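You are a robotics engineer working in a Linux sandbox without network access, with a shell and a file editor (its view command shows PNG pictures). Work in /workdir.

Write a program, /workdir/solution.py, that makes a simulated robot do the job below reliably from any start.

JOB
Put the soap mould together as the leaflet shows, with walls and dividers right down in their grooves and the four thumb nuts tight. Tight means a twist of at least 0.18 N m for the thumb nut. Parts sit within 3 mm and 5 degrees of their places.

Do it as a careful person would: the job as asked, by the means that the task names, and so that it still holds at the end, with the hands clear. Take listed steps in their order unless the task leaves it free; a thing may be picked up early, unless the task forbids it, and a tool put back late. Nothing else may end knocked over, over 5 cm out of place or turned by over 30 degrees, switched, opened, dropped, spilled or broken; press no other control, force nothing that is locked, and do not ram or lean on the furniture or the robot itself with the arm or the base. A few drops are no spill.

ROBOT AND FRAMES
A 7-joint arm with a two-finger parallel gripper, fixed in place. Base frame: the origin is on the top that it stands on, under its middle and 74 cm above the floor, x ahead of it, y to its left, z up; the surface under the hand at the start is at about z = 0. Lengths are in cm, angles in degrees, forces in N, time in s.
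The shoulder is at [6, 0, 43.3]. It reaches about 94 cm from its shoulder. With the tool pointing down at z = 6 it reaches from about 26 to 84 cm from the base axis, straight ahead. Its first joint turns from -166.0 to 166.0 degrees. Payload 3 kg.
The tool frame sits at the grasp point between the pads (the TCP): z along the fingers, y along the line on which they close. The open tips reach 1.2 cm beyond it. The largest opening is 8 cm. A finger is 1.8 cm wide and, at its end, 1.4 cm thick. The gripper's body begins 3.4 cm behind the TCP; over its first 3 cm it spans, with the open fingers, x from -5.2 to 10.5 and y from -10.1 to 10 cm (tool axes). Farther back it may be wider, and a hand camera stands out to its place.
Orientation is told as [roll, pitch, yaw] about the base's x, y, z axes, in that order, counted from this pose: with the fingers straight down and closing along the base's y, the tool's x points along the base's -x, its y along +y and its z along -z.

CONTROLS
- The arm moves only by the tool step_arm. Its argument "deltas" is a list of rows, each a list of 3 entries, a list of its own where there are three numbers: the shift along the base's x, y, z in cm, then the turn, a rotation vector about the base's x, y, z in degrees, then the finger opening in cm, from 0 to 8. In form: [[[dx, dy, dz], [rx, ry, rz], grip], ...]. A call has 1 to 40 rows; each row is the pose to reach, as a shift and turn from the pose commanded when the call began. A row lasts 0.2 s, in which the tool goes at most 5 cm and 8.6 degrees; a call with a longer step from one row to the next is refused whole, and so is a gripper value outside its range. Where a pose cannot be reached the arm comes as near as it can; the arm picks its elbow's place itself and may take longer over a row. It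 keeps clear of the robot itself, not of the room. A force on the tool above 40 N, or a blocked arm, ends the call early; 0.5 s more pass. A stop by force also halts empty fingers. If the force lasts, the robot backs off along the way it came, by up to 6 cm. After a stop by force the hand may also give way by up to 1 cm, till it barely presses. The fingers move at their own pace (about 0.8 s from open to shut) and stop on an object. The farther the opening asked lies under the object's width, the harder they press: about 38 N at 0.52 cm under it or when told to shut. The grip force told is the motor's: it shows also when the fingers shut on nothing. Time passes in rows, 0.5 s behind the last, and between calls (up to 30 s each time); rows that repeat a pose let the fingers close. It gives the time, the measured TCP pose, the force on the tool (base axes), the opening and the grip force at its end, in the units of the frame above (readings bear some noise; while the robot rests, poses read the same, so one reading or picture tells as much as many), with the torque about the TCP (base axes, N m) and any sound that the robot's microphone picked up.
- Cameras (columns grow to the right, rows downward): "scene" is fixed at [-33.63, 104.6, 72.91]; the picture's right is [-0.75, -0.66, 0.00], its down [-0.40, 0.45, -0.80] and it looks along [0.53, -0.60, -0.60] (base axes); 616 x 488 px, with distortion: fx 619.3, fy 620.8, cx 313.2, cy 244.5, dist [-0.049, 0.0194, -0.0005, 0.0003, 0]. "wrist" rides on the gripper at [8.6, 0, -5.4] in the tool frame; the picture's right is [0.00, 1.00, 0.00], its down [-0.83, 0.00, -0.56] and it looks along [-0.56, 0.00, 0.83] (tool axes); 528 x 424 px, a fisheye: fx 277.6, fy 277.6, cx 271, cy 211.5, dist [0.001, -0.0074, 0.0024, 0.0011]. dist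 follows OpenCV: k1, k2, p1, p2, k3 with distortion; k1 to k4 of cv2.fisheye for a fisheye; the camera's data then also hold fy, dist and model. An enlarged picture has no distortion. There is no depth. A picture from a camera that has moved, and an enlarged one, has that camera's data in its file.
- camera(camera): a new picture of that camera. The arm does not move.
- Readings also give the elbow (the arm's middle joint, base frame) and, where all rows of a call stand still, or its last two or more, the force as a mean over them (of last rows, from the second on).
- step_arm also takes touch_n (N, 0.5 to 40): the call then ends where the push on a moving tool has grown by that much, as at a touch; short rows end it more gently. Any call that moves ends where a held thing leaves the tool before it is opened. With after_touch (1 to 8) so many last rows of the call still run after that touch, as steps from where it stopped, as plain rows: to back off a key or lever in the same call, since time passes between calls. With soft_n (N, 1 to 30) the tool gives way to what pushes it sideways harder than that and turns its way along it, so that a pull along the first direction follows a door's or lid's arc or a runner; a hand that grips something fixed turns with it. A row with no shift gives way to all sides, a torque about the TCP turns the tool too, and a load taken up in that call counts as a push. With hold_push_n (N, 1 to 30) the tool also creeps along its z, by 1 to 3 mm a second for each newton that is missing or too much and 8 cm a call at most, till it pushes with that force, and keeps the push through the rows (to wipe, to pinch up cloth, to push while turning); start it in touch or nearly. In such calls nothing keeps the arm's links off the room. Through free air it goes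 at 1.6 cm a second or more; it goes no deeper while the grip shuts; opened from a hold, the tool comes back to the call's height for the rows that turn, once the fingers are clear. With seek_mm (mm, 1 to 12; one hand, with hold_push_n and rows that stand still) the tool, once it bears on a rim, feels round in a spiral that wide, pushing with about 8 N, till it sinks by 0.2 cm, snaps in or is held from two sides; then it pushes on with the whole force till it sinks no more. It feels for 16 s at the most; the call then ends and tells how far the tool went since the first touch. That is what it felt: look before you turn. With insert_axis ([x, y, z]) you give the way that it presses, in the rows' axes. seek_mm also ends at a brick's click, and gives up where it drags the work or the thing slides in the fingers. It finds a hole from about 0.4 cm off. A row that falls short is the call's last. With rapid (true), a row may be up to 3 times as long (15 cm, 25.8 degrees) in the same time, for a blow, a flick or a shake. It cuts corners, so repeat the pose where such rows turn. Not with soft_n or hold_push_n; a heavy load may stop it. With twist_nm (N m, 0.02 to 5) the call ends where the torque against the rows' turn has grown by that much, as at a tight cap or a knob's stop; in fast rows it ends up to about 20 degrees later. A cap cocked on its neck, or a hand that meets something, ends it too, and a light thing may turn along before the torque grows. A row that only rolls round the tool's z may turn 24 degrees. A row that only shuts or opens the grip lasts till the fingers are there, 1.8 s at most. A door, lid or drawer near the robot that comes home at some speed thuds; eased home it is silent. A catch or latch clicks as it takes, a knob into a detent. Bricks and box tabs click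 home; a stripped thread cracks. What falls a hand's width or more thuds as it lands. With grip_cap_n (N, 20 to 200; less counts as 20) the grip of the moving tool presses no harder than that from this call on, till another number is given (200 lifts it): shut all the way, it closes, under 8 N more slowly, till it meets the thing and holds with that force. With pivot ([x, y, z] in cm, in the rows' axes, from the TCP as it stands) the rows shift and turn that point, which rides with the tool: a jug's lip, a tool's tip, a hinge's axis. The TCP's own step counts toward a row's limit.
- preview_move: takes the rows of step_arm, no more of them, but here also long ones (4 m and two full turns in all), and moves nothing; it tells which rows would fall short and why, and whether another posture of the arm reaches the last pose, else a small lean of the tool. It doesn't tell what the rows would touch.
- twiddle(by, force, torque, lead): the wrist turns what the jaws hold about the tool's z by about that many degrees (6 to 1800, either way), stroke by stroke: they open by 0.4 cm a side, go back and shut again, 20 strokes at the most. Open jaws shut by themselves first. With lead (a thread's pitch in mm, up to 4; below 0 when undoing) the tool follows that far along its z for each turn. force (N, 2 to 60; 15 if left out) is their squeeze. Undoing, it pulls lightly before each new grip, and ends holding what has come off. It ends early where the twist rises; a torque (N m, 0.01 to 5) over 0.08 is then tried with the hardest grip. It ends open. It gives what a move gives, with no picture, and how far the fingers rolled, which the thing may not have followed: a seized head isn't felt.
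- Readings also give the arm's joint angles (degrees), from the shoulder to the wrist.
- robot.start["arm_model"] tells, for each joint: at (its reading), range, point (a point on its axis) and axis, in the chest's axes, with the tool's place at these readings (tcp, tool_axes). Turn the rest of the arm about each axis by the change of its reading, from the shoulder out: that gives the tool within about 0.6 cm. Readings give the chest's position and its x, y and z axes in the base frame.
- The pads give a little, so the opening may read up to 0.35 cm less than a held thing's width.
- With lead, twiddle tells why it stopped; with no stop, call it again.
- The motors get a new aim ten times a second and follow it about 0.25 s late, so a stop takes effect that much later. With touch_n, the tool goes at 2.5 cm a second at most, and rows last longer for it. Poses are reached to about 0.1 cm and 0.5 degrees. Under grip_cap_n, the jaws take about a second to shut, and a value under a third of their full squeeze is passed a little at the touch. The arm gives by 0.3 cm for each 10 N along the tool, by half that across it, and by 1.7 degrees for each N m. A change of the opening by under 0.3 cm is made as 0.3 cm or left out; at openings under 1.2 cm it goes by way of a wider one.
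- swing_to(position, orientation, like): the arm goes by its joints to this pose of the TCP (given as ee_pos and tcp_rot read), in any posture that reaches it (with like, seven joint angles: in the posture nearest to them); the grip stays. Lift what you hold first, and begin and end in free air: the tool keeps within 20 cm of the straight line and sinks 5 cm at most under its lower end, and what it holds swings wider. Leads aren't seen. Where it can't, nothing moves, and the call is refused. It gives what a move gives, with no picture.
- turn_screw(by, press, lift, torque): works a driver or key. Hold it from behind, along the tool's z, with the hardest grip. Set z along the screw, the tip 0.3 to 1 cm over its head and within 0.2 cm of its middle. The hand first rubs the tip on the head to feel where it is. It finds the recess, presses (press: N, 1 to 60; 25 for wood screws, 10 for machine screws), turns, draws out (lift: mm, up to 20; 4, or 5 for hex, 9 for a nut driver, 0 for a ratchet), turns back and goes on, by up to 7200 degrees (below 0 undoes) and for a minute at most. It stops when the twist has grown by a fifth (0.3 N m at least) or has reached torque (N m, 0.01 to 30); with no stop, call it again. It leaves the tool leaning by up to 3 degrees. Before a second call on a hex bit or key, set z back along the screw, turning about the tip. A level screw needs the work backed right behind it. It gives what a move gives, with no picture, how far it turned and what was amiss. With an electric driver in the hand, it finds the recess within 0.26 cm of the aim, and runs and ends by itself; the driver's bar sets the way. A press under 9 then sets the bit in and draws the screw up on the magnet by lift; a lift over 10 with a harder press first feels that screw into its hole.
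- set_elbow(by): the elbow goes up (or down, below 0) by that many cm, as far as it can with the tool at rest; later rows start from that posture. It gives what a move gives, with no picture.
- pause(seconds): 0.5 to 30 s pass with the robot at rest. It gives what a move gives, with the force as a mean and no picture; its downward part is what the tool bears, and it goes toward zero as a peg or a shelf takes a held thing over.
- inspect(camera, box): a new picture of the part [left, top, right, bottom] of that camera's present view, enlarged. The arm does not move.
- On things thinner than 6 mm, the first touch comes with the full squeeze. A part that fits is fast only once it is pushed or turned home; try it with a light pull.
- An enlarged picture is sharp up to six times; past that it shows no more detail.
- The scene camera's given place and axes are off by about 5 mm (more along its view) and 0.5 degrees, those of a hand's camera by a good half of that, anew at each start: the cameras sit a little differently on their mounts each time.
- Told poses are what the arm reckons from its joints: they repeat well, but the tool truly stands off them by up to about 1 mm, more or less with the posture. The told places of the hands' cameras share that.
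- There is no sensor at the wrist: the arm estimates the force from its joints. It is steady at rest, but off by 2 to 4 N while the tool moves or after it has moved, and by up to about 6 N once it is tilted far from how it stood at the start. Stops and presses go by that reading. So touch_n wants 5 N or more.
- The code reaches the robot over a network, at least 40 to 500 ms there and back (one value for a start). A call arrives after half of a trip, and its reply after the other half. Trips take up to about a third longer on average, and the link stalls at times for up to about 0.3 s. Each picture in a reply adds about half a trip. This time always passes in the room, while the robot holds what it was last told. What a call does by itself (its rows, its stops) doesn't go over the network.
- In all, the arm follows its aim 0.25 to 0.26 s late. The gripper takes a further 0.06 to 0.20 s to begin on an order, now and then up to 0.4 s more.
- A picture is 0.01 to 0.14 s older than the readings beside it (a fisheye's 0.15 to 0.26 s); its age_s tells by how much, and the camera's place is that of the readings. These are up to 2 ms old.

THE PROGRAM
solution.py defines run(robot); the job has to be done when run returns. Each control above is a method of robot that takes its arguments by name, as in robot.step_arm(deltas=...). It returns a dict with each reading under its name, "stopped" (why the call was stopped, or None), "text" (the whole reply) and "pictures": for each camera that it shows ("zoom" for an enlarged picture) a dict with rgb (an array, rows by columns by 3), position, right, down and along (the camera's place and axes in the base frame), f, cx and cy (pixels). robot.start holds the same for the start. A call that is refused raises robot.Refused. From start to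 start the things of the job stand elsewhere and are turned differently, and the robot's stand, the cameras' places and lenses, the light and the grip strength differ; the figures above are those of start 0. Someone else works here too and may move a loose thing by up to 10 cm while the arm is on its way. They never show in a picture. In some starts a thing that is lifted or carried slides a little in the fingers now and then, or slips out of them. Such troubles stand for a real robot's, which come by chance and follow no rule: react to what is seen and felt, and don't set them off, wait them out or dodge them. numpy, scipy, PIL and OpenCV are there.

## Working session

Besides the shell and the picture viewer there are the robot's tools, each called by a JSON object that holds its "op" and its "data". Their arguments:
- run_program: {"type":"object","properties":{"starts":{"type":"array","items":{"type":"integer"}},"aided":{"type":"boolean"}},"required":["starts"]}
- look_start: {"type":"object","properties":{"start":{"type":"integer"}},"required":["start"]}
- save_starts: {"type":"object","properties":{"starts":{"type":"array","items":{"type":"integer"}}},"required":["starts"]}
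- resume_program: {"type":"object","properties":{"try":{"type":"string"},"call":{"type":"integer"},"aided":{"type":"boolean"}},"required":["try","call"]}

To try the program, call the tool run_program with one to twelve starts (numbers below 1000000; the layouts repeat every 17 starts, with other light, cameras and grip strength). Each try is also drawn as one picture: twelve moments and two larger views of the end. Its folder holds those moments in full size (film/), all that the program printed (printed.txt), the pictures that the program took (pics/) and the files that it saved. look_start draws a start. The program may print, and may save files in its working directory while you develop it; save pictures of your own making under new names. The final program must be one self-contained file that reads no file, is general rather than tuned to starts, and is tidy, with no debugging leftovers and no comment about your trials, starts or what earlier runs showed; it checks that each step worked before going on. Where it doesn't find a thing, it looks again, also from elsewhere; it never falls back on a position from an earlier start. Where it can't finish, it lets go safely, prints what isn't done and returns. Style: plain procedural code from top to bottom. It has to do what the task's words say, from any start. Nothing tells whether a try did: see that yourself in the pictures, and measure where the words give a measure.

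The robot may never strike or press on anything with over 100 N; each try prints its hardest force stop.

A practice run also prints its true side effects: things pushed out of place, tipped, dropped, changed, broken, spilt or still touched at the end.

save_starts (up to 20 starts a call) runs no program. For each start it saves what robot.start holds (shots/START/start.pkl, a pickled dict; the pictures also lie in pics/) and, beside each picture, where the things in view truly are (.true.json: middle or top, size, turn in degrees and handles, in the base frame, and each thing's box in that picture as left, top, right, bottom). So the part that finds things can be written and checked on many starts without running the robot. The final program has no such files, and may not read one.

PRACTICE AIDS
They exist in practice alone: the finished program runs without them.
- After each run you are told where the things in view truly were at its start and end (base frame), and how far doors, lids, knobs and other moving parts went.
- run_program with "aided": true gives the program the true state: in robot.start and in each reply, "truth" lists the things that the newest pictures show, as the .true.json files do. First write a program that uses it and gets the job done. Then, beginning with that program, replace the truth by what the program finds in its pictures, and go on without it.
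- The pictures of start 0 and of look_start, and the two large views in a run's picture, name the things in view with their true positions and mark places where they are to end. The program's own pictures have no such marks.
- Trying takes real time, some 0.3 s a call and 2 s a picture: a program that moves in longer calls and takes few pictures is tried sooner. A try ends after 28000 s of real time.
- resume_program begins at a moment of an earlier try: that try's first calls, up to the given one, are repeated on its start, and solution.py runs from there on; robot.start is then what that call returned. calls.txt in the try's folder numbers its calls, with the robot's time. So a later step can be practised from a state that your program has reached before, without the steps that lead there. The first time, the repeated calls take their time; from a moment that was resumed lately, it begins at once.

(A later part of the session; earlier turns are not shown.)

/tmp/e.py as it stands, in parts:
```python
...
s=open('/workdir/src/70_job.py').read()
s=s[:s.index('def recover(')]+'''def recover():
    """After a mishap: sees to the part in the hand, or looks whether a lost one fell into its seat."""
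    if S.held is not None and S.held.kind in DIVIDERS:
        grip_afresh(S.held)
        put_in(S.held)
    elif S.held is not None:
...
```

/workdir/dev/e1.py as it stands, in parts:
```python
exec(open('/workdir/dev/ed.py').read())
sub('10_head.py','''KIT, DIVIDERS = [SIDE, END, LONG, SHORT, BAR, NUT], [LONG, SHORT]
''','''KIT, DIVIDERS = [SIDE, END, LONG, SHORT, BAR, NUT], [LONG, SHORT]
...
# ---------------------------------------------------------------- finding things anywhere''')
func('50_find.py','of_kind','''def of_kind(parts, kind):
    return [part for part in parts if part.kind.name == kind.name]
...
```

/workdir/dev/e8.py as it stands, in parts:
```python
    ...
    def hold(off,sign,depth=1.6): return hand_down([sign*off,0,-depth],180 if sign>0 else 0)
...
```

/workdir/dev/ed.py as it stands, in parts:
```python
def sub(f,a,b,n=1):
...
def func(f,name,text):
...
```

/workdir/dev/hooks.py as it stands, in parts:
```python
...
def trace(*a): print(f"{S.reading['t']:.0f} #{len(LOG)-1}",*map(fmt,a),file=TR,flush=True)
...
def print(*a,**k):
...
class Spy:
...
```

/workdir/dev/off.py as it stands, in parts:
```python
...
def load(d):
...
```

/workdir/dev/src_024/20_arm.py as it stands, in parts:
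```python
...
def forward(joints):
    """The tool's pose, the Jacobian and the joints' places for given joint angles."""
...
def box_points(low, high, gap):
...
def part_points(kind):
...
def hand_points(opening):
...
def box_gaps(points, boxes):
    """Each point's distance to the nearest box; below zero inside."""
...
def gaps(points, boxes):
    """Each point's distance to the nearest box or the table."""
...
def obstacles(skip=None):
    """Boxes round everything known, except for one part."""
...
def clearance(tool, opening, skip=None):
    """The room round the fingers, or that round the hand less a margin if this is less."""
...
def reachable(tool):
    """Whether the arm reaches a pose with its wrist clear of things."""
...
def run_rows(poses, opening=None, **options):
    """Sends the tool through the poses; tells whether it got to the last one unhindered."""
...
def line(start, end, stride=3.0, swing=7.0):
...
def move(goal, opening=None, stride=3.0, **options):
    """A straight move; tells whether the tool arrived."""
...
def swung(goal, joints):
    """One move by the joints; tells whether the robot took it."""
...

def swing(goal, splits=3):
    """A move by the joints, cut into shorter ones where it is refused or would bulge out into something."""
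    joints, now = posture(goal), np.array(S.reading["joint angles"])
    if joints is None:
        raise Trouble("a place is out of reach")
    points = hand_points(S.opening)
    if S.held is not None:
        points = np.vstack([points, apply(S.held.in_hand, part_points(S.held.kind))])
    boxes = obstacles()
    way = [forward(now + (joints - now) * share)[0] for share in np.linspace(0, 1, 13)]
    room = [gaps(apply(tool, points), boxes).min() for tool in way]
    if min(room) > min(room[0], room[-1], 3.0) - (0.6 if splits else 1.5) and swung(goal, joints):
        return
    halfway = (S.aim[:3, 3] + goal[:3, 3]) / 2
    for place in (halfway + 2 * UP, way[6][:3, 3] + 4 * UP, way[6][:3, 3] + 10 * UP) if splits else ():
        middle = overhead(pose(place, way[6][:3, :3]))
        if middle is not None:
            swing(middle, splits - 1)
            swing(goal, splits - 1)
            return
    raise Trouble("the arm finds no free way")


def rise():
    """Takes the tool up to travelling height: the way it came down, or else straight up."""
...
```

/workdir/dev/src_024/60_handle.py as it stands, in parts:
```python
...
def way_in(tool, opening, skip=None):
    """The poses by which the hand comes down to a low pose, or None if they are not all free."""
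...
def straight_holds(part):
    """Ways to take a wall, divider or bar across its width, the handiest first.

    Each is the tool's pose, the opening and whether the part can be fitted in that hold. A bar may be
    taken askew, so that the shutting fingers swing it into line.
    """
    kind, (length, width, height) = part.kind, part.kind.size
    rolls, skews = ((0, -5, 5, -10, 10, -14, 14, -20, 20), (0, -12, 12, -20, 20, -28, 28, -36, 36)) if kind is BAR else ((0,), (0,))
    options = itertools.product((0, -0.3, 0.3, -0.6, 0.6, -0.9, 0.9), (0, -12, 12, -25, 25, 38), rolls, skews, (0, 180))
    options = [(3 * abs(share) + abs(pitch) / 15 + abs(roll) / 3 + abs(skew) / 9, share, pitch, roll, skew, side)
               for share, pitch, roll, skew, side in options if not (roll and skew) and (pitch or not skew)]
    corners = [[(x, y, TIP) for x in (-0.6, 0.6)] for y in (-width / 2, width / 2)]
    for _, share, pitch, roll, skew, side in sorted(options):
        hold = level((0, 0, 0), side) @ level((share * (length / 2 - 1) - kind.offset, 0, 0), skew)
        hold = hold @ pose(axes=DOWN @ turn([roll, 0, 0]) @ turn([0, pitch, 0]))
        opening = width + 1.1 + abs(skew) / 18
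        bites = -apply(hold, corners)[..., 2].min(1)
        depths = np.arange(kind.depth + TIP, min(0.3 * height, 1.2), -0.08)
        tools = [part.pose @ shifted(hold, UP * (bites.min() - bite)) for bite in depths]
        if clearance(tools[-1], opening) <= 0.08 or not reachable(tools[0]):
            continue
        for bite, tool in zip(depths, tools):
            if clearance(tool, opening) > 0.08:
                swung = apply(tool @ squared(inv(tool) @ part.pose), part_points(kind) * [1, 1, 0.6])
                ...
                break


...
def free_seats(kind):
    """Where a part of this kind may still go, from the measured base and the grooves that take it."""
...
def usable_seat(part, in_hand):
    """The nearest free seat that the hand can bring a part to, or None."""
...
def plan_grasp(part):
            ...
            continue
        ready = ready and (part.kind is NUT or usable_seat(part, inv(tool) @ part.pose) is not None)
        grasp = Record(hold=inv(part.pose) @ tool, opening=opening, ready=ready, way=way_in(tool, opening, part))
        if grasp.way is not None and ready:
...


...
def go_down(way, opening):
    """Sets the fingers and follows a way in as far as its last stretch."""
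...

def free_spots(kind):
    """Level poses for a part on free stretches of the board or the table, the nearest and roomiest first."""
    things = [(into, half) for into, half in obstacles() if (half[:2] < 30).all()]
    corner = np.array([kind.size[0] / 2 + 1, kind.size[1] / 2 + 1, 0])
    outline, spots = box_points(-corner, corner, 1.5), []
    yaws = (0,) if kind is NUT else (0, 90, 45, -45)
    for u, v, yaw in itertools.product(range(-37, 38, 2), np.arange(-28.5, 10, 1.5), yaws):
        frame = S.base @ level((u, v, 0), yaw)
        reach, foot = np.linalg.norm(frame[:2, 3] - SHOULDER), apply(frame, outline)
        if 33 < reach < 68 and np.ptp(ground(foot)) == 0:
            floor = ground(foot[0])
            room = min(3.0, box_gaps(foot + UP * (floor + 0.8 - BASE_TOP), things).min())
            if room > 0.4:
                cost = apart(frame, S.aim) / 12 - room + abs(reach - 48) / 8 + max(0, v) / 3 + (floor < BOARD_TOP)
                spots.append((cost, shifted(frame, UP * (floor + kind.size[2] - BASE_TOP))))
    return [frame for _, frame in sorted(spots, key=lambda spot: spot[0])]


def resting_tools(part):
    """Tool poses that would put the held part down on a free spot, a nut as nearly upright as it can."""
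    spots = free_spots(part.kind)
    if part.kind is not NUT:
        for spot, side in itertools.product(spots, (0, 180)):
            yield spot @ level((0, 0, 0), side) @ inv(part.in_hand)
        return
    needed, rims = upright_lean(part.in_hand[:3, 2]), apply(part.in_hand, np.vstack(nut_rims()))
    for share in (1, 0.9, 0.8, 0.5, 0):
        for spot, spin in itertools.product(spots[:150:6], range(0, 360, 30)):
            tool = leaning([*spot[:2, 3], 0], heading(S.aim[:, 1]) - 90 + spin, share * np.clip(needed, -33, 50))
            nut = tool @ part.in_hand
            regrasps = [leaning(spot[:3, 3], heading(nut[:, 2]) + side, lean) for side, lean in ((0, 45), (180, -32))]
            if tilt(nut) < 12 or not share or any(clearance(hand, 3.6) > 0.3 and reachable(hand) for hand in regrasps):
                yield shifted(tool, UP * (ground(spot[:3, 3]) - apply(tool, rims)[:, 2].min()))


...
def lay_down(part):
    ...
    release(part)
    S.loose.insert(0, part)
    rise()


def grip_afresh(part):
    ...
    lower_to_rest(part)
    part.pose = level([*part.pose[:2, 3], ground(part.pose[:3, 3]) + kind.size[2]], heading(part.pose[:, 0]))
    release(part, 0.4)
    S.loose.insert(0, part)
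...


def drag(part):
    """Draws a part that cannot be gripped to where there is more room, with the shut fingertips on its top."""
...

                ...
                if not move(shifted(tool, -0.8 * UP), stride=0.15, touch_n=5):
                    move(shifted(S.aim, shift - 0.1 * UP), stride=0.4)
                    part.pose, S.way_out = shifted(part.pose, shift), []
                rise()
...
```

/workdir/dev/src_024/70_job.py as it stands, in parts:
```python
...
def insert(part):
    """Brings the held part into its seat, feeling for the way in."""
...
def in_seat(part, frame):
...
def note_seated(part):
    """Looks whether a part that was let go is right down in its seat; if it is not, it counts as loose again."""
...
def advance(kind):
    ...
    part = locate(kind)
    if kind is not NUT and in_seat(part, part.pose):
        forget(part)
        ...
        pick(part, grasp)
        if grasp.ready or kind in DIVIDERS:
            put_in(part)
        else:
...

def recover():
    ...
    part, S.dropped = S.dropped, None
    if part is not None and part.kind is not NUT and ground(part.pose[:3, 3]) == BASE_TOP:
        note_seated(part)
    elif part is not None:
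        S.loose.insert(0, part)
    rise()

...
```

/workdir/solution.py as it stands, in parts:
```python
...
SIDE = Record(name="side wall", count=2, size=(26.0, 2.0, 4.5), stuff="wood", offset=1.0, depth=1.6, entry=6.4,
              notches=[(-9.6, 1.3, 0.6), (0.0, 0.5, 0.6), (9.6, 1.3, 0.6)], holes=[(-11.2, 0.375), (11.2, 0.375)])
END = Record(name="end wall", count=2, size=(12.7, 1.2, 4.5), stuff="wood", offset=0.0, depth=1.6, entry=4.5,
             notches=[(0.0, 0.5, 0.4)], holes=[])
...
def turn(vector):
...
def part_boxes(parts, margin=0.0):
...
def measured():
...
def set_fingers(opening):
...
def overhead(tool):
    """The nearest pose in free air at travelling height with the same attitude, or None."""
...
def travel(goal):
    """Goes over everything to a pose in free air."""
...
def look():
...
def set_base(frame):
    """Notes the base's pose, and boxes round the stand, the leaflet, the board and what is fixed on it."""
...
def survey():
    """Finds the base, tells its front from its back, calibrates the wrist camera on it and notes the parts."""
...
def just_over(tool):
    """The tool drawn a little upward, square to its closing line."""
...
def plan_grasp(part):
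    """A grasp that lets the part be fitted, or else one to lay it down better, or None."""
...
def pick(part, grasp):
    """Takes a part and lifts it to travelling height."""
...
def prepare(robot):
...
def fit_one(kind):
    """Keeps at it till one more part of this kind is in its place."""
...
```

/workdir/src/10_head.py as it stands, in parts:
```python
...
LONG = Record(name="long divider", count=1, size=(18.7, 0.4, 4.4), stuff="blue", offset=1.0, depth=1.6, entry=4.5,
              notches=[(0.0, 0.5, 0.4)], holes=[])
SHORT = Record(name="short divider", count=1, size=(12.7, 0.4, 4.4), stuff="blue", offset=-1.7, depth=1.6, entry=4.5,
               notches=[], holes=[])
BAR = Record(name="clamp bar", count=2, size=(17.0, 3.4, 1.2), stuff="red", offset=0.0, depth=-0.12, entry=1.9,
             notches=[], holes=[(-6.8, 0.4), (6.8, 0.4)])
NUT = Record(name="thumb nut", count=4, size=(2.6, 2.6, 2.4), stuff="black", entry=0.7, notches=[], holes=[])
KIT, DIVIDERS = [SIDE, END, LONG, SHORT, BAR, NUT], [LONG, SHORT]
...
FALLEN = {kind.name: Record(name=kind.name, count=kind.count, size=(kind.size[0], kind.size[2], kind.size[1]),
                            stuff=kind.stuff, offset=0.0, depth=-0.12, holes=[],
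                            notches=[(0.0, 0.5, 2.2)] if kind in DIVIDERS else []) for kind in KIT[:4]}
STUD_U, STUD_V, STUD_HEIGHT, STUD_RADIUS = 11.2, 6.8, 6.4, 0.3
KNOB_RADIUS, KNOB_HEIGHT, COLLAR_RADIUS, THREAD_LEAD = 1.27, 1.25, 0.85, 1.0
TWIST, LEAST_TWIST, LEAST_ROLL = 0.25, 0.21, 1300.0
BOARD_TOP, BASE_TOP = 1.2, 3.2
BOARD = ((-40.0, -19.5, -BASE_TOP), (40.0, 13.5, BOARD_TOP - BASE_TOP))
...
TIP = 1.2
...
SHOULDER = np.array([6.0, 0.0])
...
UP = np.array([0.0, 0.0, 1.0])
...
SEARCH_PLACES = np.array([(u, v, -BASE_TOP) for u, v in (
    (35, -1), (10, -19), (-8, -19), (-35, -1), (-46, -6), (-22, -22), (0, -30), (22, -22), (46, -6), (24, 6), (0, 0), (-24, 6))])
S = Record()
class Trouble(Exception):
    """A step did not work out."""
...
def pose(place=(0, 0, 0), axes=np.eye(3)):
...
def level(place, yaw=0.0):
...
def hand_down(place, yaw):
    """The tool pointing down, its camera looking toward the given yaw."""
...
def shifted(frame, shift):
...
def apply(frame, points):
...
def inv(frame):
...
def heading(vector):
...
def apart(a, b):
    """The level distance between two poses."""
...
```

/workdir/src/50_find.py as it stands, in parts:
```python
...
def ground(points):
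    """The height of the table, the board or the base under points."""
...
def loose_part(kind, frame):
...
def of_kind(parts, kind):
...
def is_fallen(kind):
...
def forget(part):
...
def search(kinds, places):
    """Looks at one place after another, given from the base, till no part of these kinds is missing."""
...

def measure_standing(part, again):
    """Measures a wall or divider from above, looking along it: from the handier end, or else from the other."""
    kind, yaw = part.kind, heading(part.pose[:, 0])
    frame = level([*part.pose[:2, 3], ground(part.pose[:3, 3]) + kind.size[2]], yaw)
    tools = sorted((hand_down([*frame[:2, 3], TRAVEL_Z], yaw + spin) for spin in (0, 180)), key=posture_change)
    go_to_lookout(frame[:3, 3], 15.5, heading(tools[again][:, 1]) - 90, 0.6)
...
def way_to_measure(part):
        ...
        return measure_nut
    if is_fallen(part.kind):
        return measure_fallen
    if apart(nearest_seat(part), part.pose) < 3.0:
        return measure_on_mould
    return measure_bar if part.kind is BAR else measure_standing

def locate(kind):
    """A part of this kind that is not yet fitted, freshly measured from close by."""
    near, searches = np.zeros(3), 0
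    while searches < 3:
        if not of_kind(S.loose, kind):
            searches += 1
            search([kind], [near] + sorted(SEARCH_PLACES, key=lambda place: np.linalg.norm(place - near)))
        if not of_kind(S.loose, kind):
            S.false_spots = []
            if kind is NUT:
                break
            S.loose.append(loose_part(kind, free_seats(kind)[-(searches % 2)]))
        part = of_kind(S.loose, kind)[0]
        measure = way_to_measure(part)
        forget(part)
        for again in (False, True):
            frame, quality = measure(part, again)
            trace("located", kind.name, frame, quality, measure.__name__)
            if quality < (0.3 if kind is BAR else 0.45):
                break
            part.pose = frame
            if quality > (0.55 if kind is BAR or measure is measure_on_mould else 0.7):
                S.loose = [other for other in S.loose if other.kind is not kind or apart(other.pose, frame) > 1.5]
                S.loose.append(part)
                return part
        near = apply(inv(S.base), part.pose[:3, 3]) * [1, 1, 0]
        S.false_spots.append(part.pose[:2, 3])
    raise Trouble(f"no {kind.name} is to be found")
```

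```bash
cd /workdir; cat > dev/e2.py <<'E'
exec(open('/workdir/dev/ed.py').read())
func('50_find.py','locate','''def locate(kind):
    """A part of this kind that is not yet fitted, freshly measured from close by."""
    near, kinds = np.zeros(3), [kind, FALLEN[kind.name]] if kind.name in FALLEN else [kind]
    for attempt in range(4):
        search(kinds, [near] + sorted(SEARCH_PLACES, key=lambda place: np.linalg.norm(place - near)))
        if not of_kind(S.loose, kind):
            S.false_spots = []
            if kind is NUT:
                break
            S.loose.append(loose_part(kind, free_seats(kind)[-(attempt % 2)]))
        part = max(of_kind(S.loose, kind), key=lambda other: is_fallen(other.kind))
        measure = way_to_measure(part)
        forget(part)
        for again in (False, True):
            frame, quality = measure(part, again)
            trace("located", kind.name, frame, quality, measure.__name__)
            if quality < (0.3 if kind is BAR else 0.45):
                break
            part.pose = frame
            if quality > (0.7 if measure in (measure_standing, measure_nut) else 0.55):
                S.loose = [other for other in S.loose if other.kind is not kind or apart(other.pose, frame) > 1.5]
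                S.loose.insert(0, part)
                return part
        near = apply(inv(S.base), part.pose[:3, 3]) * [1, 1, 0]
        S.false_spots.append((part.kind, part.pose[:2, 3]))
    raise Trouble(f"no {kind.name} is to be found")
''')
sub('50_find.py','''                S.loose.insert(0, part)
                return part''','''                S.loose.append(part)
                return part''')
sub('50_find.py','''    frame = level([*part.pose[:2, 3], ground(part.pose[:3, 3]) + kind.size[2]], yaw)
    tools''','''    frame = on_floor(kind, part.pose)
    tools''')
sub('50_find.py','''def measure_standing(''','''def on_floor(kind, frame):
    """The pose in which a part at this place and yaw stands upright."""
    floor = ground(apply(frame, [(0, -0.9, 0), (0, 0.9, 0)])).min()
    return level([*frame[:2, 3], floor + kind.size[2]], heading(frame[:, 0]))


def measure_standing(''')
sub('60_handle.py','''    part.pose = level([*part.pose[:2, 3], ground(part.pose[:3, 3]) + kind.size[2]], heading(part.pose[:, 0]))
''','''    part.pose = on_floor(kind, part.pose)
''')
sub('60_handle.py','''    rolls, skews = ((0, -5, 5, -10, 10, -14, 14, -20, 20), (0, -12, 12, -20, 20, -28, 28, -36, 36)) if kind is BAR else ((0,), (0,))
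''','''    rolls, skews = (0, -5, 5, -10, 10, -14, 14, -20, 20), (0, -12, 12, -20, 20, -28, 28, -36, 36)
    if height > width:
        rolls = skews = (0,)
''')
sub('60_handle.py','''Ways to take a wall, divider or bar across its width, the handiest first.

    Each is the tool's pose, the opening and whether the part can be fitted in that hold. A bar may be
    taken askew''','''Ways to take a wall, divider or bar across its width, the handiest first.

    Each is the tool's pose, the opening and whether the part can be fitted in that hold. A flat part may be
    taken askew''')
sub('60_handle.py','''        ready = ready and (part.kind is NUT or usable_seat(part, inv(tool) @ part.pose) is not None)
''','''        if ready and part.kind is not NUT:
            ready = not is_fallen(part.kind) and usable_seat(part, inv(tool) @ part.pose) is not None
''')
func('60_handle.py','free_spots','''def free_spots(kind):
    """Level poses for a part on free stretches of the board or the table, the nearest and roomiest first.

    Those for a fallen part lie beside the board, with y pointing away from it.
    """
    things = [(into, half) for into, half in obstacles() if (half[:2] < 30).all()]
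    corner = np.array([kind.size[0] / 2 + 1, kind.size[1] / 2 + 1, 0])
    outline, spots = box_points(-corner, corner, 1.5), []
    places = itertools.product(range(-37, 38, 2), np.arange(-28.5, 10, 1.5), (0,) if kind is NUT else (0, 90, 45, -45))
    if is_fallen(kind):
        (left, near, _), (right, far, _) = np.array(BOARD) + [[-BESIDE], [BESIDE]]
        places = [(u, v, yaw) for u in range(-35, 36, 2) for v, yaw in ((near, 180), (far, 0))]
        places += [(u, v, yaw) for v in range(-14, 9, 2) for u, yaw in ((left, 90), (right, -90))]
    for u, v, yaw in places:
        frame = S.base @ level((u, v, 0), yaw)
        reach, foot = np.linalg.norm(frame[:2, 3] - SHOULDER), apply(frame, outline)
        if 33 < reach < 76 and np.ptp(ground(foot)) == 0:
            floor = ground(foot[0])
            room = min(3.0, box_gaps(foot + UP * (floor + 0.8 - BASE_TOP), things).min())
            if room > 0.4:
                cost = apart(frame, S.aim) / 12 - room + abs(reach - 48) / 8 + max(0, v) / 3 + (floor < BOARD_TOP)
                spots.append((cost + 4 * (reach > 68), shifted(frame, UP * (floor + kind.size[2] - BASE_TOP))))
    return [frame for _, frame in sorted(spots, key=lambda spot: spot[0])]


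def handy(kind, spot):
    """Whether the hand has room for what comes next to a wall, divider or bar at a spot."""
    if is_fallen(kind):
        return tipping_way(kind, spot) is not None
    holds = [spot @ hand_down((0, 0, 0.4 - kind.depth), yaw) for yaw in (0, 180)]
    return any(clearance(hold, kind.size[1] + 1.1) > 0.3 and reachable(hold) for hold in holds)
''')
sub('60_handle.py','''        for spot, side in itertools.product(spots, (0, 180)):
            yield spot @ level((0, 0, 0), side) @ inv(part.in_hand)
        return
''','''        sides = TOP_OUTWARD.get(part.kind.name, (0, 180)) if is_fallen(part.kind) else (0, 180)
        for spot in spots:
            for side in sides if handy(part.kind, spot) else ():
                yield spot @ level((0, 0, 0), side) @ inv(part.in_hand)
        return
''')
sub('60_handle.py','''def drag(part):''','''def tipper(kind, spot, yaw, angle):
    """The pose of the shut fingers at the outer rim of a fallen part that leans so steeply on the board's edge."""
    _, width, thickness = kind.size
    sine, cosine = np.sin(np.radians(angle)), np.cos(np.radians(angle))
    out = max(min(BOARD_TOP / cosine, thickness) * sine + width * cosine - 0.1, thickness + 0.1)
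    return spot @ hand_down((0, out + 0.9 - BESIDE, np.clip(width * sine - 0.4, 0.1, width - 1.2) + TIP - thickness), yaw)


def tipping_way(kind, spot):
    """The tool's yaw, its pose just beyond a fallen part at a spot beside the board and the way there, or None."""
    for yaw in (-90, 90):
        start = shifted(tipper(kind, spot, yaw, 0), spot[:3, 1] * (BESIDE - kind.size[1] / 2 + 0.7))
        poses = [start] + [tipper(kind, spot, yaw, angle) for angle in (0, 89)]
        if all(clearance(shifted(tool, 0.3 * UP), 0.0) > 0.2 and reachable(tool) for tool in poses):
            way = way_in(start, 0.0)
            if way is not None:
                return yaw, start, way
    return None


def stand_up(part):
    """Lays a fallen part beside the board, pushes its foot against the board's edge and tips it upright there."""
    kind = part.kind
    lay_down(part)
    spot = level([*part.pose[:2, 3], kind.size[2]], heading(part.pose[:, 0]))
    spot = spot @ level((0, 0, 0), 180 * (ground(apply(spot, [0, BESIDE + 2, 0])) > 0))
    found = tipping_way(kind, spot)
    if found is None:
        raise Trouble(f"there is no room to stand the {kind.name} up")
    yaw, start, way = found
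    go_down(way, 0.0)
    move(start, stride=0.3)
    home = tipper(kind, spot, yaw, 0)
    move(shifted(home, -0.8 * spot[:3, 1]), stride=0.15, touch_n=7)
    beyond = apply(inv(spot), S.aim[:3, 3])[1] - apply(inv(spot), home[:3, 3])[1]
    trace("pushed", beyond, S.reading["contact_force"])
    if abs(beyond) < 0.7:
        spot = spot @ pose([0, beyond - 0.1, 0])
        run_rows([tipper(kind, spot, yaw, angle) for angle in np.linspace(0, 89, 36)])
        trace("tipped", S.reading["contact_force"])
        part.kind = next(other for other in KIT if other.name == kind.name)
        part.pose = on_floor(part.kind, spot @ pose([0, kind.size[2] / 2 - BESIDE, 0]))
    move(shifted(S.aim, 1.5 * spot[:3, 1]), stride=0.2)
    S.way_out = []
    rise()


def drag(part):''')
sub('60_handle.py','''                    move(shifted(S.aim, shift - 0.1 * UP), stride=0.4)
''','''                    move(shifted(S.aim, shift), stride=0.4, hold_push_n=7)
''')
sub('10_head.py','''for kind in KIT[:4]}
''','''for kind in KIT[:4]}
TOP_OUTWARD, BESIDE = {LONG.name: (0,), SHORT.name: (180,)}, 4.5
''')
sub('70_job.py','''    if kind is not NUT and in_seat(part, part.pose):''','''    if kind is not NUT and not is_fallen(part.kind) and in_seat(part, part.pose):''')
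sub('70_job.py','''        if grasp.ready or kind in DIVIDERS:
''','''        if is_fallen(part.kind):
            stand_up(part)
        elif grasp.ready or kind in DIVIDERS:
''')
sub('70_job.py','''    if part is not None and part.kind is not NUT and ground(part.pose[:3, 3]) == BASE_TOP:
        note_seated(part)
    elif part is not None:
        S.loose.insert(0, part)
''','''    if part is not None and part.kind in KIT[:5] and ground(part.pose[:3, 3]) == BASE_TOP:
        note_seated(part)
    elif part is not None:
        S.loose.insert(0, loose_part(part.kind, on_floor(part.kind, part.pose)))
''')
sub('20_arm.py','''    raise Trouble("the arm finds no free way")''','''    if not (clear_way(line(S.aim, goal), 0.6) and move(goal)):
        raise Trouble("the arm finds no free way")''')
sub('20_arm.py','''    points = hand_points(S.opening)
    if S.held is not None:
        points = np.vstack([points, apply(S.held.in_hand, part_points(S.held.kind))])
    boxes = obstacles()
    way = [forward(now + (joints - now) * share)[0] for share in np.linspace(0, 1, 13)]
    room = [gaps(apply(tool, points), boxes).min() for tool in way]
    if min(room) > min(room[0], room[-1], 3.0) - (0.6 if splits else 1.5) and swung(goal, joints):
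''','''    way = [forward(now + (joints - now) * share)[0] for share in np.linspace(0, 1, 13)]
    if clear_way(way, 0.6 if splits else 1.5) and swung(goal, joints):
''')
sub('20_arm.py','''def swing(goal''','''def clear_way(way, slack):
    """Whether the hand and its load have about as much room along a way as at its ends."""
    points, boxes = hand_points(S.opening), obstacles()
    if S.held is not None:
        points = np.vstack([points, apply(S.held.in_hand, part_points(S.held.kind))])
    room = [gaps(apply(tool, points), boxes).min() for tool in way]
    return min(room) > min(room[0], room[-1], 3.0) - slack


def swing(goal''')
E
python dev/e2.py; cat dev/ed.py; grep -n "37[0-9]\.\|38[0-9]\." runs/024_start63/calls.txt | head; grep -n "29[0-9]\.\|30[0-9]\." runs/024_start67/calls.txt | head -12;  grep -n " 5[45][0-9]\." runs/024_start68/calls.txt | head -12
```

```text
def sub(f,a,b,n=1):
    f='/workdir/src/'+f if not '/' in f else f
    s=open(f).read(); assert s.count(a)>=1,(f,a); open(f,'w').write(s.replace(a,b,n))
def func(f,name,text):
    import re
    f='/workdir/src/'+f; s=open(f).read(); i=s.index(f'def {name}(')
    m=re.search(r'\n\n\n(?=\S)',s[i:]); j=i+m.start() if m else len(s.rstrip('\n'))
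    open(f,'w').write(s[:i]+text.strip('\n')+s[j:])
218:218 370.5 s pause
219:219 370.7 s camera
220:220 373.8 s step_arm
221:221 374.9 s step_arm
222:222 376.1 s pause
223:223 376.4 s camera
224:224 377.9 s step_arm
225:225 379.2 s step_arm
226:226 381.4 s step_arm
227:227 383.1 s step_arm
196:196 290.3 s step_arm
197:197 291.5 s step_arm
198:198 293.5 s step_arm
199:199 294.6 s pause
200:200 294.7 s camera
201:201 298.1 s swing_to
202:202 299.1 s step_arm
203:203 300.1 s step_arm
204:204 301.2 s pause
205:205 301.3 s camera
206:206 302.9 s step_arm
207:207 304.0 s pause
307:307 541.1 s step_arm
308:308 542.3 s pause
309:309 542.6 s camera
310:310 544.7 s swing_to
311:311 546.0 s pause
312:312 546.2 s camera
313:313 549.5 s swing_to
314:314 550.7 s pause
315:315 550.9 s camera
316:316 559.2 s step_arm
```

```bash
cd /workdir; cat > dev/e3.py <<'E'
exec(open('/workdir/dev/ed.py').read())
sub('60_handle.py','def tipping_way(kind, spot):','def tipping_way(kind, spot, skip=None):')
sub('60_handle.py','clearance(shifted(tool, 0.3 * UP), 0.0) > 0.2','clearance(shifted(tool, 0.3 * UP), 0.0, skip) > 0.2')
sub('60_handle.py','found = tipping_way(kind, spot)','found = tipping_way(kind, spot, part)')
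E
python dev/e3.py
cat > dev/hook_resume.py <<'E'

def run(robot):
    global CAP
    import json
    d,i,name,extra=json.load(open('/workdir/dev/resume.json'))
    f=open(f'/workdir/runs/{d}/log.pkl','rb')
    for _ in range(i+1): p=pickle.load(f)
    st=p['state']; K={k.name:k for k in KIT}; r=Spy(robot)
    r.start=dict(robot.start); r.start.setdefault('arm_model',pickle.load(open('/workdir/shots/0/start.pkl','rb'))['arm_model'])
    for k in p['rep']: r.start.setdefault(k,p['rep'][k])
    prepare(r); S.truth=None; S.opening=max(0,S.reading['gripper_width'])
    S.lens_error=st['lens']; S.racks=list(st['racks']); set_base(st['base'])
    S.loose=[loose_part(K[n],f) for n,f in st['loose']]; S.fitted=[Record(kind=K[n],pose=f) for n,f in st['fitted']]
    if extra: S.loose.insert(0,loose_part(K[name],level(extra[:3],extra[3])))
    CAP=S.reading['t']+300; t=time.time()
    try: fit_one(K[name]); print('fitted')
    finally: trace('real time',round(time.time()-t))
E
cat > rs.sh <<'E'
#!/bin/bash
echo "$1" > dev/resume.json; cat src/*.py dev/hooks.py dev/hook_resume.py > solution.py
E
chmod +x rs.sh; ./rs.sh '["024_start63",54,"short divider",[36.2,5.5,5.6,0]]'; sed -n 226,231p runs/024_start63/calls.txt
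```

```text
226 381.4 s step_arm
227 383.1 s step_arm
228 384.3 s pause
229 384.5 s camera
230 390.0 s swing_to
231 391.2 s pause
```

{"op": "resume_program", "data": {"try": "024_start63", "call": 226, "aided": true}}

```text
start 63: the program crashed; ended at 684 s after 126 calls; force stops 1, the hardest at 40 N; side effects: none; picture: runs/025_start63/film.png
truly, at the start (base frame, cm): side wall middle [33.5, 55.0, 3.5], turned -180.0 degrees; end wall middle [34.5, 61.0, 3.5], turned -180.0 degrees; clamp bar middle [36.5, 72.5, 1.8], turned -90.0 degrees; side wall middle [33.5, 17.0, 3.5], turned 0.0 degrees; end wall middle [34.5, 11.0, 3.5], turned 0.0 degrees; clamp bar middle [39.6, -8.3, 1.3], turned -123.0 degrees; long divider middle [34.5, 66.5, 3.4], turned 0.0 degrees; short divider middle [34.5, 5.5, 3.4], turned 0.0 degrees; thumb nut middle [13.0, 45.7, 1.2], turned 55.0 degrees; thumb nut middle [9.4, 41.3, 1.2], turned 87.0 degrees; thumb nut middle [9.8, 28.9, 1.2], turned -127.0 degrees; thumb nut middle [15.4, 27.3, 2.4], turned 104.0 degrees; mould work board middle [31.5, 36.0, 1.2], turned -90.0 degrees; mould base middle [34.5, 36.0, 5.4], turned -90.0 degrees
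truly, at the end (base frame, cm): side wall middle [27.7, 36.0, 5.5], turned -90.0 degrees; end wall middle [34.6, 45.5, 5.5], turned 180.0 degrees; clamp bar middle [36.5, 72.5, 1.8], turned -90.0 degrees; side wall middle [41.4, 35.9, 5.5], turned 90.0 degrees; long divider middle [34.7, 35.9, 5.4], turned 90.0 degrees; short divider middle [12.8, 59.1, 0.2], turned 90.0 degrees; thumb nut middle [13.0, 45.7, 1.2], turned 55.0 degrees; thumb nut middle [9.4, 41.3, 1.2], turned 87.0 degrees; thumb nut middle [9.8, 28.9, 1.2], turned -127.0 degrees; thumb nut middle [15.4, 27.3, 2.4], turned 104.0 degrees; mould work board middle [31.5, 36.0, 1.2], turned -90.0 degrees; mould base middle [34.5, 36.0, 5.4], turned -90.0 degrees
Traceback (most recent call last):
  File "solution.py", line 1934, in run
    try: fit_one(K[name]); print('fitted')
         ~~~~~~~^^^^^^^^^
  File "solution.py", line 1834, in fit_one
    advance(kind)
    ~~~~~~~^^^^^^
  File "solution.py", line 1786, in advance
    part = locate(kind)
  File "solution.py", line 1129, in locate
    frame, quality = measure(part, again)
                     ~~~~~~~^^^^^^^^^^^^^
  File "solution.py", line 947, in measure_standing
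    view = look()
  File "solution.py", line 402, in look
    S.robot.pause(seconds=0.5)
    ~~~~~~~~~~~~~^^^^^^^^^^^^^
  File "solution.py", line 1903, in call
    if S.reading['t']>CAP: raise SystemError('time cap')
                           ^^^^^^^^^^^^^^^^^^^^^^^^^^^^^
SystemError: time cap
```

```bash
cd /workdir; cut -c1-170 runs/025_start63/trace.txt | head -50
```

```text
383 #0 located short divider [36.    5.61  5.6 ][-0.  -0.   1.8] 0.47 measure_standing
390 #1 located short divider [36.18  5.62  5.6 ][-0.   0.   1.2] 0.52 measure_standing
402 #4 located short divider [40.66  7.72  2.74][   3.4   -9.6 -178.7] 0.94 measure_fallen
402 #4 plan ('[-1.61  0.    0.44][180.   0. 180.]', False)
413 #5 confirm [-0.06 -0.03 -0.05][-0.1 -0.1  0.1] 0.89
419 #6 gripped [ 0.   -0.01 -0.  ][-0. -0. -0.] 0.85 4.26
435 #6 laid [10.46 56.91  0.9 ][  0.    0.  -89.8]
460 #6 pushed 0.12 [-2.1, 0.3, 1.9]
468 #6 tipped [-0.8, -0.6, 0.6]
478 #7 located short divider [14.77 56.43  4.4 ][-0.  -0.  90.1] 0.50 measure_standing
484 #8 located short divider [14.77 57.37  4.4 ][-0.   0.  90.2] 0.62 measure_standing
497 #11 located short divider [12.74 57.32  1.01][ 13.   -0.  -89.7] 0.74 measure_fallen
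497 #11 plan None
497 #11 drag [12.74 57.32  2.21][180.   0. 180.] [-3.46  2.    0.  ]
534 #13 located short divider [12.83 56.99  0.59][ -7.9  -0.6 -90.2] 0.80 measure_fallen
534 #13 plan None
534 #13 drag [12.83 56.99  1.79][180.   0. 180.] [-3.46  2.    0.  ]
558 #13 STOP step_arm stopped in row 10: the force on the tool passed its limit at 40 N (the readings are from after the stop); the  [10.46, 58.46, 1.62]
574 #15 located short divider [10.7  58.59  0.52][ -6.9   0.1 -90.3] 0.91 measure_fallen
574 #15 plan None
574 #15 drag [10.7  58.59  1.72][180.   0. 180.] [-1.04  3.86  0.  ]
612 #17 located short divider [ 9.63 62.34  0.42][  0.9   0.3 -90.1] 0.98 measure_fallen
612 #17 plan ('[0. 0. 1.][-180.    0. -180.]', False)
620 #18 confirm [ 0.    0.01 -0.03][-0.1 -0.4 -0.1] 0.96
627 #19 gripped [0.05 0.02 0.  ][-0. -0. -0.] 0.93 4.29
641 #19 laid [10.51 59.    0.41][ -0.    0.1 -90. ]
667 #19 pushed 0.16 [-1.8, 0.6, 0.9]
675 #19 tipped [-0.6, -0.8, 1.3]
684 #19 real time 387
```

View /workdir/runs/025_start63/film.png

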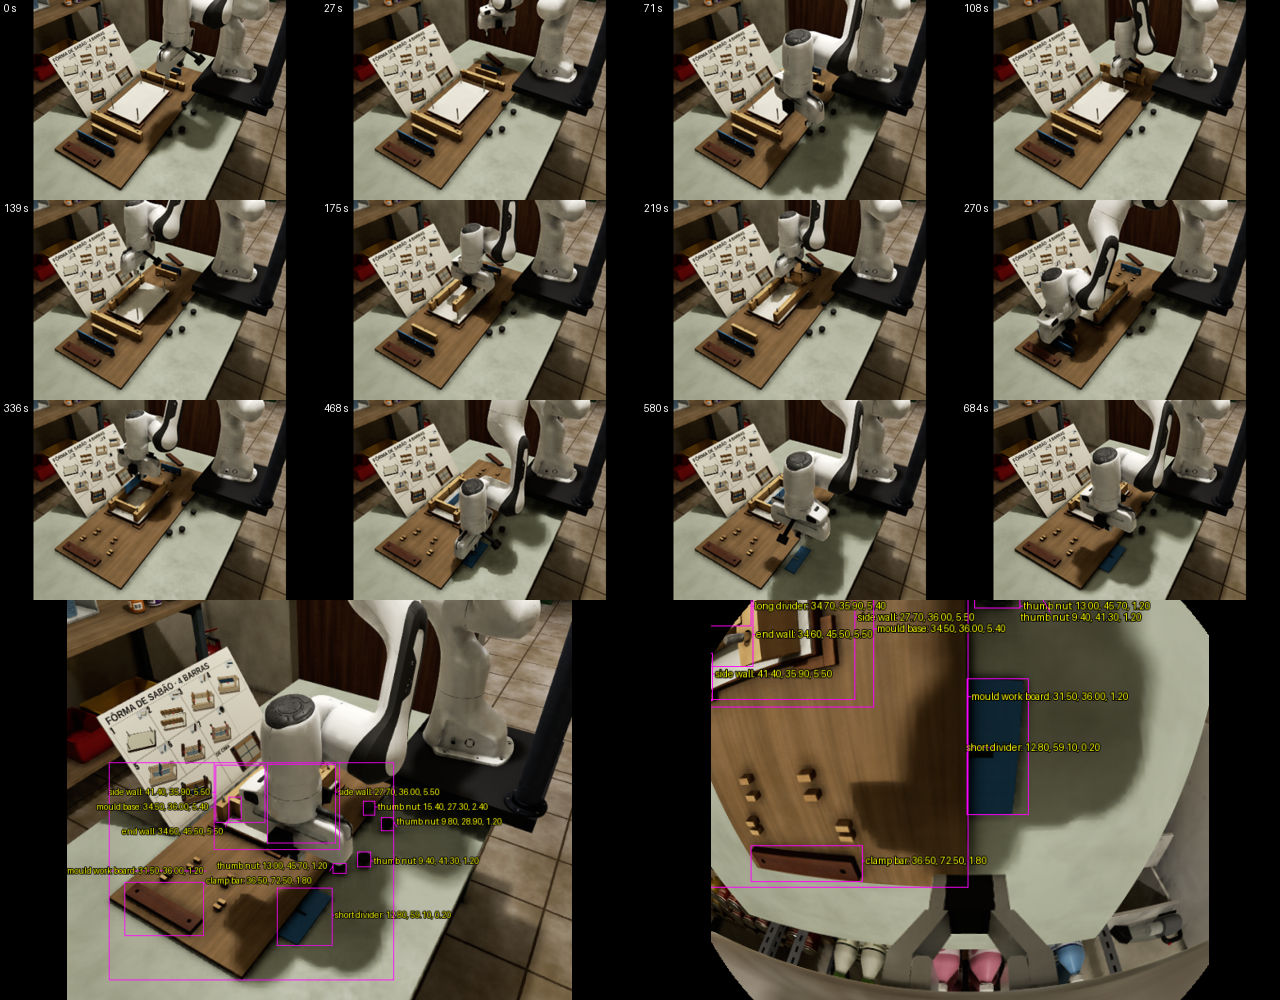

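```bash
cd /workdir; awk '$2>430 && $2<480' runs/025_start63/calls.txt; cat > dev/hook_x.py <<'E'

def run(robot):
    import json
    f=open('/workdir/runs/025_start63/log.pkl','rb')
    for _ in range(8): p=pickle.load(f)
    st=p['state']; K={k.name:k for k in KIT}; r=Spy(robot)
    r.start=dict(robot.start); r.start.setdefault('arm_model',pickle.load(open('/workdir/shots/0/start.pkl','rb'))['arm_model'])
    prepare(r); S.truth=None; S.opening=0.0
    S.lens_error=st['lens']; S.racks=list(st['racks']); set_base(st['base'])
    kind=FALLEN[SHORT.name]; spot=level([10.46,56.91,.4],90.2); yaw=-90
    home=tipper(kind,spot,yaw,0)
    def show(a):
        S.reading=S.robot.pause(seconds=.5); look(); t=[t for t in S.truth if t['name']==kind.name]
        print(a,np.round(apply(inv(home),measured()[:3,3]),2),S.reading['ee_pos'],S.reading['contact_force'],t and (t[0]['centre'],t[0].get('tilt')))
    show('at stop')
    beyond=apply(inv(spot),S.aim[:3,3])[1]-apply(inv(spot),home[:3,3])[1]
    for pre in (.1,.2):
        sp=spot@pose([0,beyond-pre,0]); run_rows([tipper(kind,sp,yaw,0)]*2); show(pre)
    angles=np.linspace(0,89,36)
    for k in range(0,36,4):
        run_rows([tipper(kind,sp,yaw,a) for a in angles[k:k+4]]); show(angles[k+3].round())
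    move(shifted(S.aim,1.5*spot[:3,1]),stride=.2); show('back')
E
cat src/*.py dev/hooks.py dev/hook_x.py > solution.py
```

```text
255 430.7 s step_arm
256 434.6 s step_arm
257 435.8 s step_arm
258 436.9 s step_arm
259 438.3 s step_arm
260 440.6 s step_arm
261 442.3 s step_arm
262 449.7 s swing_to
263 451.4 s step_arm
264 455.1 s step_arm
265 460.5 s step_arm
266 468.4 s step_arm
267 471.0 s step_arm
268 472.7 s step_arm
269 474.3 s step_arm
270 477.5 s swing_to
271 478.7 s pause
272 478.9 s camera
```

{"op": "resume_program", "data": {"try": "025_start63", "call": 265, "aided": true}}

```text
start 63: the program ran to its end; ended at 516 s after 51 calls; force stops 0; side effects: none; picture: runs/026_start63/film.png
truly, at the start (base frame, cm): side wall middle [33.5, 55.0, 3.5], turned -180.0 degrees; end wall middle [34.5, 61.0, 3.5], turned -180.0 degrees; clamp bar middle [36.5, 72.5, 1.8], turned -90.0 degrees; side wall middle [33.5, 17.0, 3.5], turned 0.0 degrees; end wall middle [34.5, 11.0, 3.5], turned 0.0 degrees; clamp bar middle [39.6, -8.3, 1.3], turned -123.0 degrees; long divider middle [34.5, 66.5, 3.4], turned 0.0 degrees; short divider middle [34.5, 5.5, 3.4], turned 0.0 degrees; thumb nut middle [13.0, 45.7, 1.2], turned 55.0 degrees; thumb nut middle [9.4, 41.3, 1.2], turned 87.0 degrees; thumb nut middle [9.8, 28.9, 1.2], turned -127.0 degrees; thumb nut middle [15.4, 27.3, 2.4], turned 104.0 degrees; mould work board middle [31.5, 36.0, 1.2], turned -90.0 degrees; mould base middle [34.5, 36.0, 5.4], turned -90.0 degrees
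truly, at the end (base frame, cm): side wall middle [27.7, 36.0, 5.5], turned -90.0 degrees; end wall middle [34.6, 45.5, 5.5], turned 180.0 degrees; clamp bar middle [36.5, 72.5, 1.8], turned -90.0 degrees; side wall middle [41.4, 35.9, 5.5], turned 90.0 degrees; end wall middle [34.7, 26.3, 5.5], turned 0.0 degrees; clamp bar middle [39.6, -8.3, 1.3], turned -123.0 degrees; long divider middle [34.7, 35.9, 5.4], turned 90.0 degrees; short divider middle [40.3, 4.2, 3.4], turned 92.0 degrees; thumb nut middle [13.0, 45.7, 1.2], turned 55.0 degrees; thumb nut middle [9.4, 41.3, 1.2], turned 87.0 degrees; mould work board middle [31.5, 36.0, 1.2], turned -90.0 degrees; mould base middle [34.5, 36.0, 5.4], turned -90.0 degrees
at stop [-0.8  -0.    0.03] [10.56, 56.91, 1.27] [-0.8, -0.2, 1.7] ([40.3, 4.2, 3.4], 0)
0.1 [-0.9   0.03 -0.07] [10.66, 56.94, 1.37] [-1.0, -0.7, 0.8] ([40.3, 4.2, 3.4], 0)
0.2 [-1.03 -0.01 -0.06] [10.79, 56.9, 1.36] [-1.5, 0.0, 0.6] ([40.3, 4.2, 3.4], 0)
8.0 [-1.03 -0.01 -0.06] [10.79, 56.9, 1.36] [-1.5, -0.1, 0.6] ([40.3, 4.2, 3.4], 0)
18.0 [-1.05 -0.01 -0.87] [10.81, 56.9, 2.17] [-0.2, -0.3, 1.1] ([40.3, 4.2, 3.4], 0)
28.0 [-1.31 -0.02 -1.58] [11.07, 56.89, 2.88] [-0.1, -0.1, 1.7] ([40.3, 4.2, 3.4], 0)
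38.0 [-1.72 -0.04 -2.23] [11.48, 56.87, 3.53] [-1.0, -0.5, 0.7] ([40.3, 4.2, 3.4], 0)
48.0 [-2.13  0.05 -2.83] [11.89, 56.96, 4.13] [-0.9, -0.9, 0.5] ([40.3, 4.2, 3.4], 0)
58.0 [-2.77 -0.04 -3.1 ] [12.53, 56.88, 4.4] [-1.0, 0.1, 0.1] ([40.3, 4.2, 3.4], 0)
69.0 [-3.42  0.02 -3.12] [13.18, 56.94, 4.42] [0.1, -0.4, 0.8] ([40.3, 4.2, 3.4], 0)
79.0 [-4.19 -0.03 -3.12] [13.95, 56.89, 4.42] [-0.4, -0.3, 0.0] ([40.3, 4.2, 3.4], 0)
89.0 [-4.85 -0.01 -3.09] [14.61, 56.91, 4.39] [-1.4, 0.3, 1.1] ([40.3, 4.2, 3.4], 0)
back [-3.31 -0.03 -3.12] [13.07, 56.89, 4.42] [-0.6, -0.6, 1.0] ([40.3, 4.2, 3.4], 0)
```

```bash
cd /workdir; cat > dev/hook_x.py <<'E'

def stand_up(part):
    kind = part.kind
    lay_down(part)
    spot = level([*part.pose[:2, 3], kind.size[2]], heading(part.pose[:, 0]))
    spot = spot @ level((0, 0, 0), 180 * (ground(apply(spot, [0, BESIDE + 2, 0])) > 0))
    yaw, start, way = tipping_way(kind, spot, part)
    go_down(way, 0.0)
    home=tipper(kind,spot,yaw,0)
    def show(a):
        S.reading=S.robot.pause(seconds=.5); look(); t=[t for t in S.truth if t['name']==kind.name]
        print(a,np.round(apply(inv(home),S.aim[:3,3]),2),np.round(apply(inv(home),measured()[:3,3]),2),S.reading['ee_pos'][2],S.reading['contact_force'],t and (t[0]['centre'],t[0].get('tilt')))
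        return t and t[0]['tilt']
    for pre in (.25,.45):
        move(just_over(start)); move(start, stride=0.3)
        move(shifted(home, -0.8 * spot[:3, 1]), stride=0.15, touch_n=7)
        show('at stop')
        beyond=apply(inv(spot),S.aim[:3,3])[1]-apply(inv(spot),home[:3,3])[1]
        sp=spot@pose([0,beyond-pre,0]); run_rows([tipper(kind,sp,yaw,0)]*2); show(pre)
        sp2=spot@pose([0,beyond-.1,0])
        angles=np.linspace(0,89,36)
        for k in range(0,36,4):
            run_rows([tipper(kind,sp if a<50 else sp2,yaw,a) for a in angles[k:k+4]]); t=show(angles[k+3].round())
            if k==12 and t>85: break
        move(shifted(S.aim,1.5*spot[:3,1]),stride=.2); t=show('back')
        if t<5: break
    raise SystemExit
E
cat src/*.py dev/hooks.py dev/hook_resume.py dev/hook_x.py > solution.py
```

```text
(no output)
```

{"op": "resume_program", "data": {"try": "024_start63", "call": 226, "aided": true}}

```text
start 63: the program ran to its end; ended at 429 s after 32 calls; force stops 0; side effects: none; picture: runs/027_start63/film.png
truly, at the start (base frame, cm): side wall middle [33.5, 55.0, 3.5], turned -180.0 degrees; end wall middle [34.5, 61.0, 3.5], turned -180.0 degrees; clamp bar middle [36.5, 72.5, 1.8], turned -90.0 degrees; side wall middle [33.5, 17.0, 3.5], turned 0.0 degrees; end wall middle [34.5, 11.0, 3.5], turned 0.0 degrees; clamp bar middle [39.6, -8.3, 1.3], turned -123.0 degrees; long divider middle [34.5, 66.5, 3.4], turned 0.0 degrees; short divider middle [34.5, 5.5, 3.4], turned 0.0 degrees; thumb nut middle [13.0, 45.7, 1.2], turned 55.0 degrees; thumb nut middle [9.4, 41.3, 1.2], turned 87.0 degrees; thumb nut middle [9.8, 28.9, 1.2], turned -127.0 degrees; thumb nut middle [15.4, 27.3, 2.4], turned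 104.0 degrees; mould work board middle [31.5, 36.0, 1.2], turned -90.0 degrees; mould base middle [34.5, 36.0, 5.4], turned -90.0 degrees
truly, at the end (base frame, cm): side wall middle [27.7, 36.0, 5.5], turned -90.0 degrees; end wall middle [34.6, 45.5, 5.5], turned 180.0 degrees; clamp bar middle [36.5, 72.5, 1.8], turned -90.0 degrees; side wall middle [41.4, 36.0, 5.5], turned 90.0 degrees; end wall middle [34.7, 26.3, 5.5], turned 0.0 degrees; clamp bar middle [39.6, -8.3, 1.3], turned -123.0 degrees; long divider middle [34.6, 35.9, 5.4], turned 90.0 degrees; short divider middle [34.6, 35.9, 5.4], turned 0.0 degrees; thumb nut middle [13.0, 45.7, 1.2], turned 55.0 degrees; thumb nut middle [9.4, 41.3, 1.2], turned 87.0 degrees; thumb nut middle [9.8, 28.9, 1.2], turned -127.0 degrees; thumb nut middle [15.4, 27.3, 2.4], turned 104.0 degrees; mould base middle [34.5, 36.0, 5.4], turned -90.0 degrees; mould work board middle [31.5, 36.0, 1.2], turned -90.0 degrees; soap mould leaflet middle [59.3, 34.9, 13.3], turned -90.0 degrees
fitted
```

```bash
cd /workdir; cut -c1-170 runs/027_start63/trace.txt | head -8; python - <<'E'
exec(open('/workdir/dev/off.py').read())
for d in ('025_start63','027_start63'):
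  for p in load(d)[:3]: print(d,p['rep']['t'],[(t['centre'],t['yaw'],t['tilt']) for t in p['truth'] if t['name']=='short divider'])
E
```

```text
383 #0 located short divider [35.    5.79  5.6 ][0. 0. 0.] 0.79 measure_standing
383 #0 seated? [  0.4  -30.16  -2.  ][0.  0.  0.1]
383 #0 plan ('[ 1.7  0.  -1.6][180.   0. 180.]', True)
388 #1 confirm [-0.12 -0.01 -0.  ][-0.2  0.1  0.2] 0.83
394 #2 gripped [-0.42 -0.04  0.  ][-0.  0. -0.] 1.00 0.34
400 #3 held [ 0.01 -0.   -0.15][-0.   1.6 -0. ] 1.08 False
407 #4 held [ 0.03 -0.01  0.06][0.  1.7 0. ] 1.08 False
414 #5 held [ 0.   -0.01  0.03][0.  1.7 0. ] 1.08 False
025_start63 382.7 [([40.6, 7.7, 2.5], 1.0, 90)]
025_start63 389.7 [([40.6, 7.7, 2.5], 1.0, 90)]
025_start63 392.9 [([40.6, 7.7, 2.5], 1.0, 90)]
027_start63 382.6 [([34.4, 5.7, 3.4], 0.0, 4)]
027_start63 388.3 [([34.4, 5.7, 3.4], 0.0, 4)]
027_start63 394.0 [([34.4, 5.6, 3.4], 0.0, 0)]
```

```bash
cd /workdir; cat > dev/hook_topple.py <<'E'

import os
RNG=np.random.default_rng(int.from_bytes(os.urandom(4),'little'))
def in_grooves(kind,seat): return seat
def put_in(part):
    print('OK picked standing', part.kind.name); raise SystemExit
def tr(name):
    return [(t['centre'],t['yaw'],t['tilt']) for t in S.truth or [] if t['name']==name and min(np.hypot(*(np.array(t['centre'][:2])-o[:2,3])) for o in OTHER)>1]
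OTHER=[pose()]
def run(robot):
    global CAP
    S.truth=None; r=Spy(robot); prepare(r); survey()
    kind=[SIDE,END,LONG,SHORT][RNG.integers(4)]
    parts=of_kind(S.loose,kind); RNG.shuffle(parts)
    if len(parts)>1: OTHER.append(parts[1].pose); S.racks+=part_boxes(parts[1:]); forget(parts[1]); set_base(S.base); kind.count=FALLEN[kind.name].count=1
    part=locate(kind); pick(part,plan_grasp(part))
    if kind is SIDE or RNG.random()<.5:
        tool=next(t for t in (s@inv(part.in_hand) for s in free_spots(FALLEN[kind.name] if RNG.random()<.0 else kind)) if reachable(t))
        tool=shifted(tool,UP*3.5)
    else:
        tool=shifted(S.aim,UP*(9.5-S.aim[2,3])+S.base[:3,0]*RNG.uniform(-2,2))
    travel(overhead(tool)); tool=tool@pose(axes=turn([RNG.choice([-1,1])*(32 if kind is SIDE else 22),0,0])); move(shifted(tool,UP*1.5))
    part.pose=S.aim@part.in_hand; S.held=None; set_fingers(8.0); S.dropped=part; S.way_out=[]
    move(shifted(S.aim@pose(axes=turn([0,0,0])),UP*8)); look(); print('dropped',kind.name,tr(kind.name))
    CAP=S.reading['t']+260
    fit_one(kind)
E
cat > dev/hook_x.py <<'E'

PRE=RNG.choice([.2,.3,.45])
def stand_up(part):
    kind = part.kind
    lay_down(part)
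    spot = level([*part.pose[:2, 3], kind.size[2]], heading(part.pose[:, 0]))
    spot = spot @ level((0, 0, 0), 180 * (ground(apply(spot, [0, BESIDE + 2, 0])) > 0))
    yaw, start, way = tipping_way(kind, spot, part)
    go_down(way, 0.0)
    home=tipper(kind,spot,yaw,0)
    def show(a):
        S.reading=S.robot.pause(seconds=.5); look()
        trace('X',a,np.round(apply(inv(home),S.aim[:3,3]),2),np.round(apply(inv(home),measured()[:3,3]),2),S.reading['ee_pos'][2],S.reading['contact_force'],tr(kind.name))
    move(start, stride=0.3)
    move(shifted(home, -0.8 * spot[:3, 1]), stride=0.15, touch_n=7)
    show('at stop')
    beyond=apply(inv(spot),S.aim[:3,3])[1]-apply(inv(spot),home[:3,3])[1]
    sp=spot@pose([0,beyond-PRE,0]); run_rows([tipper(kind,sp,yaw,0)]*2); show(PRE)
    sp2=spot@pose([0,beyond-.1,0])
    angles=np.linspace(0,89,36)
    for k in range(0,36,6):
        run_rows([tipper(kind,sp if a<50 else sp2,yaw,a) for a in angles[k:k+6]]); show(angles[k+5].round())
    move(shifted(S.aim,1.5*spot[:3,1]),stride=.2); show('back'); print('tipped',PRE,tr(kind.name))
    raise SystemExit
E
cat src/*.py dev/hooks.py dev/hook_topple.py dev/hook_x.py > solution.py
```

```text
(no output)
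```

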